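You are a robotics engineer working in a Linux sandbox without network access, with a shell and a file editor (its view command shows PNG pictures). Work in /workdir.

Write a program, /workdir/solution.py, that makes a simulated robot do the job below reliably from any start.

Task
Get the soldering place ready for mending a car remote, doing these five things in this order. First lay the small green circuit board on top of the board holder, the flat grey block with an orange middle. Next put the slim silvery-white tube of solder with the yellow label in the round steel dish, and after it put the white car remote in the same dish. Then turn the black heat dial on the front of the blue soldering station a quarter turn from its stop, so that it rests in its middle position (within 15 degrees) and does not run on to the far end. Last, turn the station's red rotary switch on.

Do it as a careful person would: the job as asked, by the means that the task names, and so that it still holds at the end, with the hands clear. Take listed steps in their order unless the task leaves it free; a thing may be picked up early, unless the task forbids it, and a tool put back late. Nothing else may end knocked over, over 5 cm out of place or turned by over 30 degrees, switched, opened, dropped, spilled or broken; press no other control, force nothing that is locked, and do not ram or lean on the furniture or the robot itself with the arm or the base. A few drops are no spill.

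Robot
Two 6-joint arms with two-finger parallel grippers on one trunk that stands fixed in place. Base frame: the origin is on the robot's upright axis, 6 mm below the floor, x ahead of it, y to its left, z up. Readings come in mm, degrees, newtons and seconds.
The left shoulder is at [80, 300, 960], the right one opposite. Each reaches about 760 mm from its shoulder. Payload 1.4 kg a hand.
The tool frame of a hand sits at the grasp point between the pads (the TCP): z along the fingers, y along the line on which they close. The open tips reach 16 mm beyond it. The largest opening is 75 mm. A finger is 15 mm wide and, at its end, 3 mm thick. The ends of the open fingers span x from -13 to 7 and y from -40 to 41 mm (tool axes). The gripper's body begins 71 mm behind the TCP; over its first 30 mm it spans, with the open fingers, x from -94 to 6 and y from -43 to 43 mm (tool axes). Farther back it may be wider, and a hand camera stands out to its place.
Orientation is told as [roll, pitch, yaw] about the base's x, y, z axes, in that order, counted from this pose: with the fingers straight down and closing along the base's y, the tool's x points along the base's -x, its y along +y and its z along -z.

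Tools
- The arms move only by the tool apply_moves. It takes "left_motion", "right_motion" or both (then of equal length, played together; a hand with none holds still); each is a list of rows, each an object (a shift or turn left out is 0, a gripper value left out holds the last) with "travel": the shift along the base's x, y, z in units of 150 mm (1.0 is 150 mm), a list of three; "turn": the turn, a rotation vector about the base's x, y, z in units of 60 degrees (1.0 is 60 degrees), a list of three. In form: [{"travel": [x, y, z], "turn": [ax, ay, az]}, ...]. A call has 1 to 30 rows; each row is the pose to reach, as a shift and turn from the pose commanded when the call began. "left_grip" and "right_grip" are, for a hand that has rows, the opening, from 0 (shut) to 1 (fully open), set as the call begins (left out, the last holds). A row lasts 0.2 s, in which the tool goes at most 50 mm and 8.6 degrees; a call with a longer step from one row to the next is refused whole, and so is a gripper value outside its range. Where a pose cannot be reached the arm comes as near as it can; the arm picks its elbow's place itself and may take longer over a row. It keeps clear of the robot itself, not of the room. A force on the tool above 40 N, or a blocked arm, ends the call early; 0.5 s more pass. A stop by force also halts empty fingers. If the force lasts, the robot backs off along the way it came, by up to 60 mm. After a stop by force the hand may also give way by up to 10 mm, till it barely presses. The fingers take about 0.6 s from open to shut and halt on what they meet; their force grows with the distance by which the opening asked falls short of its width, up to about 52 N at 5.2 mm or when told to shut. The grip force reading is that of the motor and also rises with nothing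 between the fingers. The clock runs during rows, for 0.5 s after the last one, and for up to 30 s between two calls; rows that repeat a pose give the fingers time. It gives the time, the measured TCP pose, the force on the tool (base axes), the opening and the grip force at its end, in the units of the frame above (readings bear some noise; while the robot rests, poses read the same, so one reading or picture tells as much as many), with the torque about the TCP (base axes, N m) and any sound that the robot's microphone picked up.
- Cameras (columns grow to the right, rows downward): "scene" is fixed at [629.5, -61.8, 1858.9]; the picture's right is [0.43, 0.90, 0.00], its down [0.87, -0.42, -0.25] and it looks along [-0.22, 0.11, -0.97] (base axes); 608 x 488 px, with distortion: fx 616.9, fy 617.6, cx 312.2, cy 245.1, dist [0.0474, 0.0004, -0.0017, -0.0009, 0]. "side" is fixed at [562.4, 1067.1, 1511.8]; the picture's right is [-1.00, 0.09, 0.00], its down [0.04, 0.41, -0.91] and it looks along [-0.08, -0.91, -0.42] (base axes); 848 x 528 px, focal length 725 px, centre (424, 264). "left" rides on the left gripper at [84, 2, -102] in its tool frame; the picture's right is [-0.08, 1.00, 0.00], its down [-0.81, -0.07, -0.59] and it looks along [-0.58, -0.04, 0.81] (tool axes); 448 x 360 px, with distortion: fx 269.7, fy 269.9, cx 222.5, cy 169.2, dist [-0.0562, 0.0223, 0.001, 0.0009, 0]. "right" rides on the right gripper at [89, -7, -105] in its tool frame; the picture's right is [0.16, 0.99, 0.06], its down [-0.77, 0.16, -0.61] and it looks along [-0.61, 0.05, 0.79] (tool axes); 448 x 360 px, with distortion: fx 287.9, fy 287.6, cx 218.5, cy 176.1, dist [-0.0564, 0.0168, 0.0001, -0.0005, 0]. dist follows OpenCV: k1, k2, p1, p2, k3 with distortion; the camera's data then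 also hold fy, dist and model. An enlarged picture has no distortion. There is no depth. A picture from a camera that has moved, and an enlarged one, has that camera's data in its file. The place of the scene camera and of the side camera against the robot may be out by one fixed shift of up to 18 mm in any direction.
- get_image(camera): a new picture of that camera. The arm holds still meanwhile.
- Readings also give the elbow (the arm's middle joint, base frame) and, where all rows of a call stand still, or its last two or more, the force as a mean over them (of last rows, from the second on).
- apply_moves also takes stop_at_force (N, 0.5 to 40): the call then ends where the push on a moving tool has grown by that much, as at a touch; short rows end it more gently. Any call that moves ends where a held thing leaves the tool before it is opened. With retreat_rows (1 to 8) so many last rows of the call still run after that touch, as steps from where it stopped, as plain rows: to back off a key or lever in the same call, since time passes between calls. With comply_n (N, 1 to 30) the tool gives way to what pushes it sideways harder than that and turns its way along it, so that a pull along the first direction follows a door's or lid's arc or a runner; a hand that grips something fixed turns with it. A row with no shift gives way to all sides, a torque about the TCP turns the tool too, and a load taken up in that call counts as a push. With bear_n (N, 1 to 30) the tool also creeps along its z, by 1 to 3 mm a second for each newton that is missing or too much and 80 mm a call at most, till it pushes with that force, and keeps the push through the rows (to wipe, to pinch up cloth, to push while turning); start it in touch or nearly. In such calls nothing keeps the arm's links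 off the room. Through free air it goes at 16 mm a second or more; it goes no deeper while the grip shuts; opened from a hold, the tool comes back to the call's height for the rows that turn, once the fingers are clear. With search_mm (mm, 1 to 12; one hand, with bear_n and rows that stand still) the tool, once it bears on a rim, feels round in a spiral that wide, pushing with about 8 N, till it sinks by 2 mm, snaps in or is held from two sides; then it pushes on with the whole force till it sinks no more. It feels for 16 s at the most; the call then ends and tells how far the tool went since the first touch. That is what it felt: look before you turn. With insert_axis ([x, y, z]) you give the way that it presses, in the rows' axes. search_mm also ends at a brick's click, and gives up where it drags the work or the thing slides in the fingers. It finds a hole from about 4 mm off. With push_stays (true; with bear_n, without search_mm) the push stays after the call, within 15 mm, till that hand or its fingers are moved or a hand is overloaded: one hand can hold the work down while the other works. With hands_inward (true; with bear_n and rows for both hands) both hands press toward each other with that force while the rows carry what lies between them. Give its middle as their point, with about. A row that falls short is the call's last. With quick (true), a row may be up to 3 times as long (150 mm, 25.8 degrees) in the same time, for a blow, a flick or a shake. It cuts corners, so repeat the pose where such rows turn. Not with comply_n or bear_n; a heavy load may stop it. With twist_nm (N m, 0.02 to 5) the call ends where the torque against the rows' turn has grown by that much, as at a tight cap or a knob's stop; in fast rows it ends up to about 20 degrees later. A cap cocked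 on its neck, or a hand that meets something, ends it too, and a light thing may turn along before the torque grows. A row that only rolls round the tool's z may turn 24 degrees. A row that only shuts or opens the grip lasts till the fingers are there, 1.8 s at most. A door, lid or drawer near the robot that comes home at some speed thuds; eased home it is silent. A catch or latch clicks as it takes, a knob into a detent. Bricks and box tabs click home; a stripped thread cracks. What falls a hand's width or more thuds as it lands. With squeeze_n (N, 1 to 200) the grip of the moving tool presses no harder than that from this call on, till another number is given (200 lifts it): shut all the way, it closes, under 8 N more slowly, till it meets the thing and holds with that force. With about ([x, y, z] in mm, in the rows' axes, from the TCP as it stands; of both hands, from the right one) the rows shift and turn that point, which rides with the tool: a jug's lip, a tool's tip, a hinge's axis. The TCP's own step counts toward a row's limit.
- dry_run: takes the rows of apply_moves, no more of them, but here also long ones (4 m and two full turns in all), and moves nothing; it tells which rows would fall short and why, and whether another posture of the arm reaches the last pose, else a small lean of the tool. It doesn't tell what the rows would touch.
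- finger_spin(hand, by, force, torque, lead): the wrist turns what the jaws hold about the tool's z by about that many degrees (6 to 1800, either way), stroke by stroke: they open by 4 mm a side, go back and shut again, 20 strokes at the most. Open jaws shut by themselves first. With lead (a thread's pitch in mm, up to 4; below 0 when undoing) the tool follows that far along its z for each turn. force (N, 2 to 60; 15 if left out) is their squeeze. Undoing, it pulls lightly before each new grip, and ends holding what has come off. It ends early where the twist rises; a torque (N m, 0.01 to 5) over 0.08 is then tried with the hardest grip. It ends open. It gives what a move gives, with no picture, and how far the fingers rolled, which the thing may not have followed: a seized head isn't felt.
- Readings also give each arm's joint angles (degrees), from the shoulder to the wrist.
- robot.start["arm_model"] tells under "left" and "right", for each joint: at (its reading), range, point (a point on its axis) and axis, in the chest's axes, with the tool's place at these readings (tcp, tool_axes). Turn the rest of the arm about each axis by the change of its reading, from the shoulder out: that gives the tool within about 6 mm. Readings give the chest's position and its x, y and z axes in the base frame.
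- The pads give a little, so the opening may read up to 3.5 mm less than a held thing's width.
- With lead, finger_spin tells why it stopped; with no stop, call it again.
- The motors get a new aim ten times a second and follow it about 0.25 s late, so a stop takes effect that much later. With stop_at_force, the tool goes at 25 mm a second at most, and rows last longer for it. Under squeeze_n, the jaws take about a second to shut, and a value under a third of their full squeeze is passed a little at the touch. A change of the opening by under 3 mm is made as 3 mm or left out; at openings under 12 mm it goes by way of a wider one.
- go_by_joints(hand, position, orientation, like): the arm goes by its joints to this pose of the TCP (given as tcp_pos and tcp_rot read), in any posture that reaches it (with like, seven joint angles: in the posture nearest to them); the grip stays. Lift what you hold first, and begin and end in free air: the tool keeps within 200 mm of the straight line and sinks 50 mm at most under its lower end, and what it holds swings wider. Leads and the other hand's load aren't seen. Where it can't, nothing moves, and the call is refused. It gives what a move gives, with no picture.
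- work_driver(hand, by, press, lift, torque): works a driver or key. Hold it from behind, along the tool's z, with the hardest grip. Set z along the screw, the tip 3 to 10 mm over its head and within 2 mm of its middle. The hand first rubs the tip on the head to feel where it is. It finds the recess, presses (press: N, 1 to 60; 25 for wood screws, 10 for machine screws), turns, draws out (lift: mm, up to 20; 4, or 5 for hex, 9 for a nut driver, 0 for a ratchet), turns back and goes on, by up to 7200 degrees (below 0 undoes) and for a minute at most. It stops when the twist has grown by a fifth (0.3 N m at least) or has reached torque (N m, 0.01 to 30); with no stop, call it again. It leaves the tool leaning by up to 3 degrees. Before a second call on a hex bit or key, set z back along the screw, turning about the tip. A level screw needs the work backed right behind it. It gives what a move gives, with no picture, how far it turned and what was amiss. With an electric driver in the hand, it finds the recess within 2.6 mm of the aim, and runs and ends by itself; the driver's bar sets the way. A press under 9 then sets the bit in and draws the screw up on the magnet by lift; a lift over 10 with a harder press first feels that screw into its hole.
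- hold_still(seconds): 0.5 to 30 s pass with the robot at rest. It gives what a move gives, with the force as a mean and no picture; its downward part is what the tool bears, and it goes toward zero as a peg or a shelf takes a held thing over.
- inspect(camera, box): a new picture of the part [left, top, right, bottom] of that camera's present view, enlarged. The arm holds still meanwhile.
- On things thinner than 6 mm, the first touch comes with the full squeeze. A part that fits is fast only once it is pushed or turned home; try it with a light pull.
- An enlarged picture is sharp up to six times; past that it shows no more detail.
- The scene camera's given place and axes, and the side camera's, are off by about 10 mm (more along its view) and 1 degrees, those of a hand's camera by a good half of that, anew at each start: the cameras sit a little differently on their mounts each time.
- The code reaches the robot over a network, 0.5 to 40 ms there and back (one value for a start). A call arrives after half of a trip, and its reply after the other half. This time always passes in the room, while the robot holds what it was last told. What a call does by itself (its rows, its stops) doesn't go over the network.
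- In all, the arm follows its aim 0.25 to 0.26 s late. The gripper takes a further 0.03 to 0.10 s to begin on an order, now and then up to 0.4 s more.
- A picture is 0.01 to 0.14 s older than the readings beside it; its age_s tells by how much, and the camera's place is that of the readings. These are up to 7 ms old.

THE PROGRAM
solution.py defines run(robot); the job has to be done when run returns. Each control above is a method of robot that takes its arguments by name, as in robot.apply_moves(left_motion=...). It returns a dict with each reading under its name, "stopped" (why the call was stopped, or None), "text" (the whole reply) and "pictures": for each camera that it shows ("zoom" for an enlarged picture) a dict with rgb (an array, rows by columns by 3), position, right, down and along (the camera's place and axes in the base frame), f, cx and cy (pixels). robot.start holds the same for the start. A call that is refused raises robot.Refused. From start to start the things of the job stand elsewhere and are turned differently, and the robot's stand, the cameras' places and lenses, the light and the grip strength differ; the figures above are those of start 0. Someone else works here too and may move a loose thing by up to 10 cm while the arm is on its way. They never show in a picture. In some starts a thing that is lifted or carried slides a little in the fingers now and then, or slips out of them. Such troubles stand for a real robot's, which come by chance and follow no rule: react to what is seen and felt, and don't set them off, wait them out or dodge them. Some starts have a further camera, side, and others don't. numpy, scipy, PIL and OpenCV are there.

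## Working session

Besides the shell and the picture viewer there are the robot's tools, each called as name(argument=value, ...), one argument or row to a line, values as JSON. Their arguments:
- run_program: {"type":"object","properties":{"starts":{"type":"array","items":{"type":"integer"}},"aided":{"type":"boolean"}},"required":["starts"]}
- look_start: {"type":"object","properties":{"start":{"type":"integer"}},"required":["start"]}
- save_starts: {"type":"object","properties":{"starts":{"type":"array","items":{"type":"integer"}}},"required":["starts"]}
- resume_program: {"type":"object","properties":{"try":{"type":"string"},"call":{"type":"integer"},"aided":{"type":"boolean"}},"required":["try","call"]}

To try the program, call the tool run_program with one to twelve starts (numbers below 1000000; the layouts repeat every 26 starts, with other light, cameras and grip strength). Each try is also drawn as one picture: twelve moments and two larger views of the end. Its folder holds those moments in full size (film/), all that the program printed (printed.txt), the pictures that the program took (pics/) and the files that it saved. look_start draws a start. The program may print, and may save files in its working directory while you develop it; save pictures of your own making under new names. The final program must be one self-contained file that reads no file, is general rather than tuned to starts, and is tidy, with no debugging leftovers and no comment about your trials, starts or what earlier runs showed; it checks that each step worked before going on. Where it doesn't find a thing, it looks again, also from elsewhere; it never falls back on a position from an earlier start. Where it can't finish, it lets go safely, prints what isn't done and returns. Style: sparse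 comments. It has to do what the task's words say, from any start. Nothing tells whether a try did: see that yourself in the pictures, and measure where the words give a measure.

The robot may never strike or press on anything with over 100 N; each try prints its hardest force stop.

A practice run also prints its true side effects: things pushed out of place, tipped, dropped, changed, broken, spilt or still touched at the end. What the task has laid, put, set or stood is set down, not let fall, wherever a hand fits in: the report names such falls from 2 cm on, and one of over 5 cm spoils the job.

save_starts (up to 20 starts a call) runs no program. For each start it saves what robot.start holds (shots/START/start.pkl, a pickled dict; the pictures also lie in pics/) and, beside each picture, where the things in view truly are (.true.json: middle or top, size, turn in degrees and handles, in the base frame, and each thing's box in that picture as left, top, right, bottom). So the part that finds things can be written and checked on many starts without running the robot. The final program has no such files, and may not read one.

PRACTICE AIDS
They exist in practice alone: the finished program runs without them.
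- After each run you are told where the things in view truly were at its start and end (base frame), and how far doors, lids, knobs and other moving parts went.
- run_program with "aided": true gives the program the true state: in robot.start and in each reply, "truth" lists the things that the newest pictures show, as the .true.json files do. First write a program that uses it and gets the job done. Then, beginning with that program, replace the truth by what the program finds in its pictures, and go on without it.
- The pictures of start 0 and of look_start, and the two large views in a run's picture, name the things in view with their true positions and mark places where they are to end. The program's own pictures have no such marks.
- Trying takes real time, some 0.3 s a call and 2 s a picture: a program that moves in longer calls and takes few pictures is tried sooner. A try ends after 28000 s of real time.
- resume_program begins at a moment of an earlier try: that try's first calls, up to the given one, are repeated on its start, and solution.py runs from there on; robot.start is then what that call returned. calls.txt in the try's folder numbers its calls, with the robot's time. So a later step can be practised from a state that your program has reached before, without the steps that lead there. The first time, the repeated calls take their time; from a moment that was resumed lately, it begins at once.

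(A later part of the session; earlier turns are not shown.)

View /tmp/a.png

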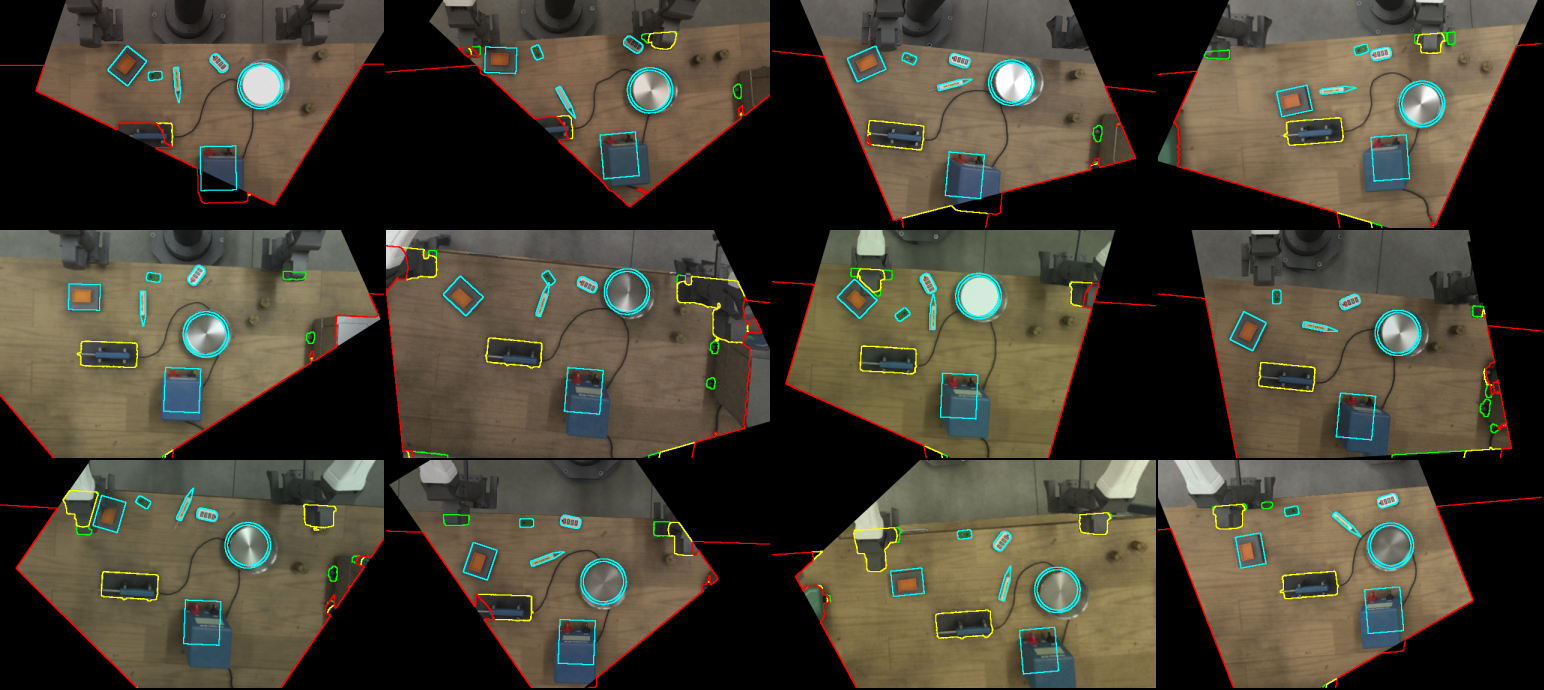

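```bash
cd /workdir && ls src dev runs && wc -l src/*.py && cat src/a_core.py
```

```text
dev:
base.py
e1.py
e2.py
e3.py
e4.py
e5.py
k1.py
k2.py
k3.py
mk.sh
reg.py
replay.py
sheet.py
showlog.py
sol.py
summ.py
truth.py
v1.py
v10.py
v2.py
v3.py
v4.py
v5.py
v6.py
v7.py
v8.py
v9.py

runs:
003_start5
004_start4
005_start4
006_start20
006_start5
007_start20
008_start20
009_start20
010_start20

src:
a_core.py
b_room.py
c_arm.py
d_rig.py
dev.py
e_vision.py
  323 src/a_core.py
   90 src/b_room.py
  164 src/c_arm.py
  183 src/d_rig.py
   37 src/dev.py
  340 src/e_vision.py
 1137 total
"""Gets the soldering place ready: board on holder, solder and remote in dish, dial to middle, switch on.

Lengths are in mm and angles in degrees. Arms and cameras are first calibrated against each other by
matching the bench's wood grain between their pictures; all later work is done in that common frame.
"""
import itertools
from collections import namedtuple

import cv2
import numpy as np
from scipy import ndimage
from scipy.optimize import least_squares, minimize
from scipy.spatial.transform import Rotation

SIDES = {"left": 1, "right": -1}
UP = np.array([0.0, 0.0, 1.0])
TOOL_DOWN = np.diag([-1.0, 1.0, -1.0])
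UPPER_ARM, FOREARM, WRIST, HAND, FINGER_OFFSET, ELBOW_BEND = 264.0, 252.2, 74.0, 166.3, 44.0, 13.76
JOINT_LOW = np.array([-148.0, -88, 2, -88, 2, -118])
JOINT_HIGH = np.array([173.0, 118, 175, 88, 178, 118])
JOINT_LAG = np.array([0.17, 0.7, 0.42, 0.42, 0.22, 0.22])
JOINT_SLACK = np.array([0.05, 0.08, 0.08, 0.1, 0.1, 0.2])
JOINT_EASE = np.array([0.1, 0.12, 0.25, 0.45, 0.6, 0.0])
SHOULDER_UP = np.array([0.0, -1, 0, 0, 0, 0])
FULL_GAP, TIP = 75.0, 16.0
BENCH_GUESS = 900.0
WOOD_TINT = np.array([0.0, 0.145, 0.215])


class Trouble(Exception):
    """A step cannot be finished."""


# ---------------------------------------------------------------- geometry

def turn(vector):
    return Rotation.from_rotvec(np.array(vector, float), degrees=True).as_matrix()


def about(axis, angle):
    c, s = np.cos(np.radians(angle)), np.sin(np.radians(angle))
    k = "xyz".index(axis)
    i, j = (k + 1) % 3, (k + 2) % 3
    m = np.zeros(np.shape(angle) + (3, 3))
    m[..., k, k], m[..., i, i], m[..., j, j], m[..., i, j], m[..., j, i] = 1, c, c, -s, s
    return m


def turn_between(start, end):
    return Rotation.from_matrix(end @ start.T).as_rotvec(degrees=True)


def unit(vectors):
    return vectors / np.linalg.norm(vectors, axis=-1, keepdims=True)


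def heading(angle):
    return about("z", angle)[..., 0]


def bearing(vector):
    return np.degrees(np.arctan2(vector[1], vector[0]))


def wrap(angle, period=360.0):
    return (angle + period / 2) % period - period / 2


def hand_axes(head, lean, roll=0.0, bank=0.0):
    """Tool axes with the fingers leaning from straight down toward the heading."""
    return about("z", head) @ about("x", bank) @ about("y", -lean) @ TOOL_DOWN @ about("z", roll)


def arm_base(sign):
    return np.array([60.0, 300.0 * sign, 960.0])


def forward(sign, q):
    axes = about("z", -sign * q[..., 0])
    point = arm_base(sign) + 20 * axes[..., 0]
    for angle, length in ((q[..., 1], UPPER_ARM), (q[..., 2] - ELBOW_BEND, FOREARM), (q[..., 3] + ELBOW_BEND, WRIST)):
        axes = axes @ about("y", angle)
        point = point + length * axes[..., 2]
    axes = axes @ about("x", -sign * (q[..., 4] - 90)) @ about("z", -sign * q[..., 5])
    return point + axes @ [FINGER_OFFSET, 0, HAND], axes


def inverse(sign, point, axes):
    """Joint angles of one or many tool poses, and the reach that is left over."""
    x, z = axes[..., 0], axes[..., 2]
    wrist = point - FINGER_OFFSET * x - HAND * z - arm_base(sign)
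    head = np.arctan2(wrist[..., 1], wrist[..., 0])
    c, s = np.cos(head), np.sin(head)
    pitch = np.arctan2(z[..., 0] * c + z[..., 1] * s, z[..., 2])
    out = np.hypot(wrist[..., 0], wrist[..., 1]) - 20 - WRIST * np.sin(pitch)
    up = wrist[..., 2] - WRIST * np.cos(pitch)
    span = np.hypot(out, up)
    bend = np.arccos(np.clip((span ** 2 - UPPER_ARM ** 2 - FOREARM ** 2) / (2 * UPPER_ARM * FOREARM), -1, 0.998))
    shoulder = np.arctan2(out, up) - np.arctan2(FOREARM * np.sin(bend), UPPER_ARM + FOREARM * np.cos(bend))
    level = np.stack([np.cos(pitch) * c, np.cos(pitch) * s, -np.sin(pitch)], -1)
    roll = np.arctan2(np.sum(np.cross(level, x) * z, -1), np.sum(level * x, -1))
    swing = np.arcsin(np.clip(z[..., 1] * c - z[..., 0] * s, -1, 1))
    q = np.stack([-sign * head, shoulder, bend, wrap(pitch - shoulder - bend, 2 * np.pi), sign * swing, -sign * roll], -1)
    return np.degrees(q) + [0, 0, ELBOW_BEND, -ELBOW_BEND, 90, 0], UPPER_ARM + FOREARM - span


def joint_error(fit, q):
    """True minus read joint angles: fixed offsets, and sag that grows with the lever of the arm's weight."""
    wrist = 0.12 * np.sin(np.radians(q[..., 1] + q[..., 2] + q[..., 3]))
    elbow = wrist + 0.48 * np.sin(np.radians(q[..., 1] + q[..., 2] - ELBOW_BEND))
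    shoulder = elbow + 0.78 * np.sin(np.radians(q[..., 1]))
    none = np.zeros_like(wrist)
    return fit[:6] + np.stack([none, fit[6] * shoulder, fit[7] * elbow, fit[8] * wrist, none, none], -1)


def true_pose(sign, fit, q, point, axes):
    read_point, read_axes = forward(sign, q)
    real_point, real_axes = forward(sign, q + joint_error(fit, q))
    return point + real_point - read_point, real_axes @ read_axes.T @ axes


def between(start, end, step, angle):
    shift, twist = end[0] - start[0], turn_between(start[1], end[1])
    count = int(max(np.linalg.norm(shift) / step, np.linalg.norm(twist) / angle)) + 1
    return [(start[0] + shift * k / count, turn(twist * k / count) @ start[1]) for k in range(1, count)] + [end]


def box_corners(*spans):
    return np.array(list(itertools.product(*spans)), float)


# ---------------------------------------------------------------- pictures

class View:
    """An undistorted picture and its camera; axes holds right, down and along as columns."""

    def __init__(self, picture, enlarged=False):
        self.lens = np.array([[picture["f"], 0, picture["cx"]],
                              [0, picture.get("fy", picture["f"]), picture["cy"]], [0, 0, 1.0]])
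        self.rgb = np.ascontiguousarray(picture["rgb"], np.uint8)
        self.size = np.array(self.rgb.shape[1::-1])
        if picture.get("dist") is not None:
            maps = cv2.initUndistortRectifyMap(self.lens, np.array(picture["dist"], float), None, self.lens,
                                               tuple(self.size), cv2.CV_32FC1)
            self.rgb = cv2.remap(self.rgb, *maps, cv2.INTER_LINEAR, borderMode=cv2.BORDER_REPLICATE)
        self.enlarged, self.hidden = enlarged, np.zeros(self.rgb.shape[:2], bool)
        self.tone = self.wood = None
        self.place = np.array(picture["position"], float)
        self.axes = Rotation.from_matrix(np.c_[picture["right"], picture["down"], picture["along"]]).as_matrix()

    def moved(self, change):
        view = object.__new__(View)
        view.__dict__.update(self.__dict__, place=self.place + change[:3], axes=turn(change[3:6]) @ self.axes)
        return view

    def project(self, points):
        seen = (points - self.place) @ self.axes @ self.lens.T
        return seen[..., :2] / np.maximum(seen[..., 2:], 1e-3)

    def shows(self, points, border=2):
        pixels = self.project(points)
        return np.all((pixels > border) & (pixels < self.size - 1 - border), -1)

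    def rays(self, pixels):
        return np.insert(np.asarray(pixels, float), 2, 1, -1) @ np.linalg.inv(self.lens).T @ self.axes.T

    def pixels(self):
        return np.dstack(np.meshgrid(*map(np.arange, self.size)))

    def steep(self):
        return unit(self.rays(self.pixels()))[..., 2] < -0.28

    def on_level(self, pixels, height):
        rays = self.rays(pixels)
        return self.place + rays * (height - self.place[2]) / rays[..., 2:]

    def plan(self, image, corner, shape, cell):
        """The image laid onto a level plane (rows along x, columns along y), and where it reaches."""
        warp = self.lens @ self.axes.T @ np.c_[[0, cell, 0], [cell, 0, 0], corner - self.place]
        flags = cv2.INTER_LINEAR | cv2.WARP_INVERSE_MAP
        inside = cv2.warpPerspective(np.full(image.shape[:2], 255, np.uint8), warp, shape[::-1], flags=flags) == 255
        ahead = warp[2, 0] * np.arange(shape[1]) + warp[2, 1] * np.arange(shape[0])[:, None] + warp[2, 2] > 0
        return cv2.warpPerspective(image, warp, shape[::-1], flags=flags), inside & ahead


def blur(image, sigma):
    return cv2.GaussianBlur(image.astype(np.float32), (0, 0), sigma)


def disc(radius):
    size = 2 * max(int(round(radius)), 1) + 1
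    return cv2.getStructuringElement(cv2.MORPH_ELLIPSE, (size, size))


def morph(mask, operation, radius):
    return cv2.morphologyEx(mask.astype(np.uint8), operation, disc(radius)) > 0


def largest(mask):
    parts, _ = ndimage.label(mask)
    return parts == np.bincount(parts.ravel(), mask.ravel()).argmax()


def tones(rgb, sigma=1.0):
    """Log brightness, log red over green and log green over blue."""
    logs = np.log(blur(rgb, sigma) + 4)
    return np.dstack([logs.mean(2), logs[..., 0] - logs[..., 1], logs[..., 1] - logs[..., 2]])


def wood_mask(tone, wood):
    off = tone - wood
    return (np.hypot(off[..., 1], off[..., 2]) < 0.14) & (off[..., 0] > -0.8) & (off[..., 0] < 0.45)


def grain(brightness, mask, fine, coarse):
    """Band-passed texture of even contrast within the mask."""
    weight = mask.astype(np.float32)

    def smooth(image, sigma):
        return blur(image * weight, sigma) / np.maximum(blur(weight, sigma), 1e-3)

    band = smooth(brightness, fine) - smooth(brightness, coarse)
    band -= smooth(band, coarse)
    return weight * band / np.sqrt(smooth(band * band, 2 * coarse) + 0.004 ** 2)


class GrainMap:
    """The bench's wood grain as the scene camera sees it; places a hand camera by matching its picture."""

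    CORNER, SHAPE, PATCH = np.array([280.0, -600.0]), (640, 1120), 360

    def __init__(self, views, height):
        self.height = height
        middle = np.zeros(self.SHAPE, bool)
        middle[180:460, 200:950] = True
        self.texture, count = np.zeros(self.SHAPE + (2,), np.float32), np.zeros(self.SHAPE, np.float32)
        plans = [view.plan(tones(view.rgb), np.r_[self.CORNER, height], self.SHAPE, 1.0) for view in views]
        self.wood = np.median(np.concatenate([tone[inside & middle] for tone, inside in plans]), 0)
        for tone, inside in plans:
            mask = morph(morph(inside & wood_mask(tone, self.wood), cv2.MORPH_CLOSE, 1), cv2.MORPH_ERODE, 3)
            self.texture += np.dstack([grain(tone[..., 0], mask, 2.3, 8), grain(tone[..., 0], mask, 1.0, 5)])
            count += mask
        self.texture = np.dstack([self.texture / np.maximum(count, 1)[..., None], count > 0]).astype(np.float32)

    def cut(self, corner, count, cell):
        start = corner[:2] - self.CORNER
        return cv2.warpAffine(self.texture, np.array([[cell, 0, start[1]], [0, cell, start[0]]]), (count, count),
                              flags=cv2.INTER_LINEAR | cv2.WARP_INVERSE_MAP)

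    def wood_in(self, view, tone):
        """The wood's tone in a hand camera's view."""
        pixels = view.pixels()[view.steep()]
        spots = (view.on_level(pixels, self.height)[:, :2] - self.CORNER).T
        samples = tone[view.steep()][ndimage.map_coordinates(self.texture[..., 2], spots, order=0) > 0]
        if len(samples) < 3000:
            return self.wood
        warmth = samples[:, 1] + samples[:, 2]
        return np.median(samples[warmth > np.percentile(warmth, 80) - 0.17], 0)

    def balance(self, view):
        """Gives the view its wood mask, and tones without colour cast and told against the wood nearby."""
        tone = tones(view.rgb)
        wood = self.wood if view.enlarged else self.wood_in(view, tone)
        view.wood = morph(wood_mask(tone, wood), cv2.MORPH_CLOSE, 1)
        mask = morph(view.wood, cv2.MORPH_ERODE, 3)
        tone = tone - wood
        tone[..., 0] -= blur(tone[..., 0] * mask, 25) / (blur(mask, 25) + 0.01)
        view.tone = tone + WOOD_TINT * np.clip((wood[1] + wood[2]) / WOOD_TINT.sum(), 1, 2) ** 0.5
        return view

    def locate(self, view, wide):
        """The view at its true place and bench points that it matched, or None."""
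        mask = morph(view.wood & view.steep() & ~view.hidden, cv2.MORPH_ERODE, 3)
        image = np.dstack([tones(view.rgb, 0.6)[..., 0], mask]).astype(np.float32)
        corner = np.r_[view.place[:2] + 160 * heading(bearing(view.axes[:, 2]))[:2] - self.PATCH / 2, self.height]
        found = [self.align(view, image, corner, guess, 0) for guess in self.guesses(view, image, corner, wide)]
        best = max(found, key=lambda f: f[1] * np.sqrt(len(f[2])))
        change, likeness, points = self.align(view, image, corner, best[0], 1)
        self.last = best[1], likeness, len(points)  #DEV
        if best[1] < 0.55 or likeness < 0.4 or len(points) < 2500:
            return None
        return view.moved(change), points[np.random.default_rng(0).choice(len(points), 24)]

    def guesses(self, view, image, corner, wide):
        count, reach = self.PATCH // 3, 22 if wide else 5
        texture = self.cut(corner - 3 * reach, count + 2 * reach, 3.0)[..., 0].copy()
        angles = np.arange(-7.5, 8, 2.5) if wide else [-1.5, 0, 1.5]
        found = []
        for change in itertools.product([0.0], [0.0], [-18, -6, 6, 18] if wide else [0], angles, angles, angles):
            change = np.array(change)
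            if np.linalg.norm(change[3:]) > 9.5:
                continue
            seen, inside = view.moved(change).plan(image, corner, (count, count), 3.0)
            inside &= seen[..., 1] > 0.99
            score = cv2.matchTemplate(texture, grain(seen[..., 0], inside, 0.8, 8 / 3), cv2.TM_CCORR)
            change[:2] = 3 * (np.array(np.unravel_index(score.argmax(), score.shape)) - reach)
            found.append((score.max() / np.sqrt(inside.sum() + 100), change))
        return [change for _, change in sorted(found, key=lambda f: -f[0])[:8 if wide else 3]]

    def align(self, view, image, corner, change, level):
        cell, fine, coarse = ((3.0, 2.4, 8), (1.5, 1.3, 5))[level]
        count = int(self.PATCH / cell)
        known = self.cut(corner, count, cell)
        prior = np.diag([0.025] * 3 + [0.25] * 3)
        for _ in range(15):
            moved = view.moved(change)
            seen, mask = moved.plan(image, corner, (count, count), cell)
            mask &= (seen[..., 1] > 0.99) & (known[..., 2] > 0.99)
            seen = grain(seen[..., 0], mask, fine / cell, coarse / cell)
            mask = morph(mask, cv2.MORPH_ERODE, 1)
            points = corner + cell * np.insert(np.argwhere(mask), 2, 0, 1)
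            if len(points) * cell ** 2 < 2000:
                return change, 0.0, points
            slope = np.dstack(np.gradient((seen + known[..., level]) / 2, cell))[mask]
            ray = points - moved.place
            slope = np.c_[slope, -np.sum(slope * ray[:, :2], 1) / ray[:, 2]]
            jacobian = np.c_[slope, np.radians(np.cross(ray, slope))]
            error = (seen - known[..., level])[mask]
            weighted = jacobian.T / (1 + error ** 2)
            change = change + 1.4 * np.linalg.solve(weighted @ jacobian + prior, weighted @ error - prior @ change)
        return change, np.corrcoef(seen[mask], known[..., level][mask])[0, 1], points
```

```bash
cd /workdir && cat src/b_room.py src/c_arm.py
```

```text
# ---------------------------------------------------------------- clearance

def finger_balls(gap):
    """Balls (x, y, z, radius in tool axes) that cover both fingers."""
    slices = [(14, -5, 4, 1.7, 3), (8, -9.5, 4, 2.3, 3), (0, -16, 3.5, 3, 4), (-9, -22, 3, 4, 4), (-19, -30, 2, 5.2, 4),
              (-32, -42, 0, 7.5, 4), (-50, -84, -4, 11, 6)]
    return np.array([[x, side * (gap / 2 + radius), z, radius] for z, low, high, radius, count in slices
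                     for x in np.linspace(low, high, count) for side in (-1, 1)])


def body_balls(mount):
    """Balls that cover the gripper's plate, its motors and the camera on its rod."""
    camera = mount.place - 17 * mount.axes[:, 2]
    balls = [[x, y, -73, 10] for x in np.linspace(-87, -1, 5) for y in np.linspace(-34, 34, 4)]
    balls += [[-FINGER_OFFSET, 0, z, 30] for z in (-100, -125, -150, -175)] + [[-80, 0, -96, 16]]
    return np.array(balls + [[x, camera[1], camera[2], 7] for x in np.linspace(0, camera[0] - 20, 6)] + [[*camera, 16.5]])


class Room:
    """What stands on the bench, as named upright blocks: a map of distances to the ground plan, and a top."""

    CELL = 2.0
    CORNER, SHAPE = np.array([100.0, -760.0]), (450, 760)

    def __init__(self, bench):
        self.bench, self.blocks = bench, {}
        self.front = np.zeros(2)

    def draw(self, outline):
        cells = np.round(8 * (outline[:, 1::-1] - self.CORNER[::-1]) / self.CELL).astype(np.int32)
        return cv2.fillConvexPoly(np.zeros(self.SHAPE, np.uint8), cv2.convexHull(cells), 1, shift=3) > 0

    def put(self, name, mask, top):
        outside, inside = (cv2.distanceTransform(part.astype(np.uint8), cv2.DIST_L2, 5) for part in (~mask, mask))
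        self.blocks[name] = self.CELL * (np.minimum(outside, 1e3) - inside), top

    def enter(self, thing):
        hull = thing.hull()
        self.put(thing.name, self.draw(hull), hull[:, 2].max())
        if thing.hollow:
            self.put(thing.name, self.draw(hull) & (self.blocks[thing.name][0] > -9), hull[:, 2].max())

    def read(self, view, known):
        """Finds the bench's front edge and takes each unknown thing to be about as high as it is wide."""
        wood, seen = view.plan(view.wood.astype(np.float32), np.r_[self.CORNER, self.bench], self.SHAPE, self.CELL)
        wood = seen & (wood > 0.5)
        self.find_front(largest(morph(morph(wood, cv2.MORPH_CLOSE, 3), cv2.MORPH_OPEN, 6)))
        ground = self.CORNER + self.CELL * np.moveaxis(np.indices(self.SHAPE), 0, -1)
        strange = ~wood & (self.inland(ground) > 8)
        for thing in known:
            shade = view.on_level(view.project(thing.hull()), self.bench)
            strange &= ~morph(self.draw(shade), cv2.MORPH_DILATE, 5)
            self.enter(thing)
        width = 2 * self.CELL * cv2.distanceTransform(strange.astype(np.uint8), cv2.DIST_L2, 5)
        for name, least, height in (("small things", 22, 38), ("large things", 52, 70), ("machines", 150, 185)):
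            reach = self.CELL * cv2.distanceTransform((width < least).astype(np.uint8), cv2.DIST_L2, 5)
            self.put(name, strange & (reach < 0.7 * least) & (seen | (self.inland(ground) > 70)), self.bench + height)

    def find_front(self, top):
        columns = np.flatnonzero(top.any(0))
        x, y = (self.CORNER + self.CELL * np.c_[top.argmax(0)[columns], columns]).T
        lines = [np.polyfit(y[[i, j]], x[[i, j]], 1) for i, j in itertools.combinations(range(0, len(x), 25), 2)]
        self.front = max(lines, key=lambda line: np.sum(np.abs(np.polyval(line, y) - x) < 4) * (abs(line[0]) < 0.4))

    def inland(self, points):
        return points[..., 0] - np.polyval(self.front, points[..., 1])

    def distance(self, points, without=()):
        nearest = np.full(points.shape[:-1], 1e3) if "bench" in without else points[..., 2] - self.bench
        cells = np.round((points[..., :2] - self.CORNER) / self.CELL).astype(int)
        cells = np.ravel_multi_index((cells[..., 0], cells[..., 1]), self.SHAPE, mode="clip")
        for name, (distances, top) in self.blocks.items():
            if name not in without:
                nearest = np.minimum(nearest, block_distance(distances.ravel()[cells], points[..., 2] - top))
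        return nearest

    def clearance(self, arm, point, axes, gap, touching=(), without=()):
        """The hand's least distance from the room; fingers and load may meet the blocks named in touching."""
        middles, radii = arm.balls(point, axes, gap)
        fine = radii < 6
        return np.minimum((self.distance(middles[..., fine, :], (*touching, *without)) - radii[fine]).min(-1),
                          (self.distance(middles[..., ~fine, :], without) - radii[~fine]).min(-1))


def block_distance(aside, above):
    return np.where((aside > 0) & (above > 0), np.hypot(aside, above), np.maximum(aside, above))


# ---------------------------------------------------------------- arms

class Arm:
    """One arm, moved by true poses. fit: 6 joint offsets, 3 sags, the camera's shift and turn on its mount."""

    def __init__(self, robot, side):
        self.robot, self.side, self.sign = robot, side, SIDES[side]
        self.fit, self.shift = np.zeros(15), np.zeros(3)
        self.lags = JOINT_LAG.copy()
        self.load = np.zeros((0, 4))
        self.parked = self.adrift = False
        self.read(robot.start)
        self.command = point, axes = self.reading
        self.mount = View(robot.start["pictures"][side])
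        self.mount.place, self.mount.axes = (self.mount.place - point) @ axes, axes.T @ self.mount.axes

    def read(self, reply):
        side = self.side
        angles = Rotation.from_euler("xyz", reply[side + "_tcp_rot"], degrees=True)
        self.reading = np.array(reply[side + "_tcp_pos"], float), angles.as_matrix() @ TOOL_DOWN
        self.q = np.delete(np.array(reply[side + "_joint angles"], float), 2)
        self.gap = reply[side + "_finger_gap"]

    def pose(self):
        point, axes = true_pose(self.sign, self.fit, self.q, *self.reading)
        return point + self.shift, axes

    def joints(self, point, axes):
        """The joint readings at a true pose."""
        q = inverse(self.sign, point - self.shift, axes)[0]
        return q - joint_error(self.fit, q - self.fit[:6])

    def lead(self):
        return inverse(self.sign, *self.command)[0] - self.joints(*self.pose())

    def reaches(self, point, axes, spare=4.0, margin=3.0):
        q = self.joints(point, axes)
        within = np.all((q > JOINT_LOW + margin) & (q < JOINT_HIGH - margin), -1) & (q[..., 2] > ELBOW_BEND + 6)
        return within & (inverse(self.sign, point - self.shift, axes)[1] > spare)

    def balls(self, point, axes, gap):
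        """Middles and radii of balls that cover fingers, load, hand and wrist at one or many poses."""
        balls = np.r_[finger_balls(gap), self.load, body_balls(self.mount)]
        middles = point[..., None, :] + balls[:, :3] @ np.swapaxes(axes, -1, -2)
        wrist = point - FINGER_OFFSET * axes[..., 0] - HAND * axes[..., 2]
        across = unit(np.cross(UP, wrist - arm_base(self.sign)))
        outer = unit(np.cross(axes[..., 2], across))
        motors = np.stack([wrist + 35 * outer, wrist + 65 * outer, wrist - WRIST * np.cross(across, outer)], -2)
        return np.concatenate([middles, motors], -2), np.r_[balls[:, 3], 35, 37, 42]

    def play(self, path, gap=None, **options):
        """Runs through commanded joint angles, one row each. False if the robot cut the motion short."""
        poses = [forward(self.sign, np.clip(q, JOINT_LOW + 0.5, JOINT_HIGH - 0.5)) for q in path]
        rows = [row for start, end in zip([self.command] + poses, poses) for row in between(start, end, 48, 8.4)]
        if gap is not None:
            options[self.side + "_grip"] = float(np.clip(gap / FULL_GAP, 0, 1))
        self.parked = False
        for first in range(0, len(rows), 30):
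            part = rows[first:first + 30]
            options[self.side + "_motion"] = [{"travel": ((point - self.command[0]) / 150).tolist(),
                                               "turn": (turn_between(self.command[1], axes) / 60).tolist()}
                                              for point, axes in part]
            reply = self.robot.apply_moves(**options)
            self.read(reply)
            if reply["stopped"] or "out of reach" in reply["text"]:
                self.command, self.adrift = self.reading, True
                return False
            self.command = part[-1]
        return True

    def follow(self, path, **options):
        """Runs through wanted joint readings, leading each moving joint by the lag that its friction causes."""
        last, held = self.joints(*self.pose()), inverse(self.sign, *self.command)[0]
        way, rows = np.zeros(6), []
        for q in path:
            moving = np.abs(q - last) > JOINT_SLACK
            way, last = np.where(moving, np.sign(q - last), way), np.where(moving, q, last)
            rows.append(np.where(way == 0, held, q + way * self.lags))
        return self.play(rows + rows[-1:], **options)

    def glide(self, *poses, step=20.0, **options):
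        """Straight lines through true poses."""
        starts = [self.pose()] + list(poses)
        rows = [row for start, end in zip(starts, poses) for row in between(start, end, step, min(step, 7.0))]
        return self.follow([self.joints(*row) for row in rows], **options)

    def rise(self, height, **options):
        point, axes = self.pose()
        if self.reaches(point + height * UP, axes, 1, 1):
            return self.glide((point + height * UP, axes), step=12, **options)
        angle = np.degrees(height / np.linalg.norm(point - arm_base(self.sign)))
        return self.follow(self.joints(point, axes) + np.linspace(0, angle, 6)[1:, None] * SHOULDER_UP, **options)

    def travel(self, room, point, axes, gap=None, margin=16.0):
        """By the joints to a true pose, with the shoulder raised wherever the way is not clear."""
        if self.adrift:
            self.rise(40)
            self.anchor()
        start, end = inverse(self.sign, *self.pose())[0], inverse(self.sign, point, axes)[0]
        points, frames = forward(self.sign, np.linspace(start, end, 11))
        count = 10 * max(np.linalg.norm(np.diff(points, axis=0), axis=1).max() / 32,
                         max(np.linalg.norm(turn_between(a, b)) for a, b in zip(frames, frames[1:])) / 7.5)
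        path, lifts = np.linspace(start, end, int(count) + 2), np.arange(26.0)
        clear = room.clearance(self, *forward(self.sign, path[:, None] + lifts[:, None] * SHOULDER_UP), max(self.gap, gap or 0))
        taper = 6.0 * np.arange(len(path))
        needed = np.minimum(margin, np.minimum(clear[0, 0] + taper, clear[-1, 0] + taper[::-1]))
        lift = ndimage.maximum_filter1d(lifts[(np.minimum(clear, needed[:, None]) - 0.1 * lifts).argmax(1)], 3)
        lift = np.minimum(np.maximum.accumulate(lift), np.maximum.accumulate(lift[::-1])[::-1])
        if lift.max() > 8: print('   travel lift', lift.max(), 'clear', clear[np.arange(len(path)), lift.astype(int)].min().round())  #DEV
        path = self.joints(*forward(self.sign, np.r_[path + lift[:, None] * SHOULDER_UP, [end]]))
        if not self.follow(np.r_[path[:1], path], gap=gap):
            return False
        if np.any(np.abs(self.lead()) > 2.5 * JOINT_LAG + 0.5):
            print('   strayed', self.lead())  #DEV
            self.anchor()
            return self.glide((point, axes))
        return True

    def settle(self, point, axes, within=1.0, tries=4):
        """Nudges the joints, the light ones first, until friction no longer keeps the tool off the point."""
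        for _ in range(tries):
            now, error, lead = self.joints(*self.pose()), point - self.pose()[0], self.lead()
            print('      settle', error.round(1))  #DEV
            if np.linalg.norm(error) < within:
                break
            levers = (forward(self.sign, now + np.diag(JOINT_EASE))[0] - forward(self.sign, now)[0]).T
            change = JOINT_EASE * (levers.T @ np.linalg.solve(levers @ levers.T + 0.05 * np.eye(3), error))
            way = np.sign(change)
            nudged = change + way * np.maximum(way * lead, 0.6 * self.lags)
            self.play([now + np.where(np.abs(change) > 0.7 * JOINT_SLACK, nudged, lead)] * 2)

    def grip(self, gap, rows=3, **options):
        return self.play([inverse(self.sign, *self.command)[0]] * rows, gap=gap, **options)

    def relax(self):
        """Takes the push out of the joints."""
        self.play([self.joints(*self.pose())])

    def anchor(self):
        """In free air: makes the commanded pose known exactly."""
        point, axes = self.reading
        angles = Rotation.from_matrix(axes @ TOOL_DOWN).as_euler("xyz", degrees=True)
        self.adrift = False
        try:
            self.read(self.robot.go_by_joints(hand=self.side, position=point.tolist(), orientation=angles.tolist(),
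                                              like=np.insert(self.q, 2, 0).tolist()))
            self.command = point, axes
        except self.robot.Refused:
            print('   anchor refused')  #DEV
            self.command = self.reading

    def park(self, room):
        if self.parked:
            return
        self.shift = np.zeros(3)
        for _ in range(3):
            if self.pose()[0][2] < room.bench + 80:
                self.rise(room.bench + 100 - self.pose()[0][2])
            if self.travel(room, np.array([215.0, 500.0 * self.sign, BENCH_GUESS + 150]), hand_axes(52 * self.sign, 15), margin=35):
                break
        self.anchor()
        self.parked = True
```

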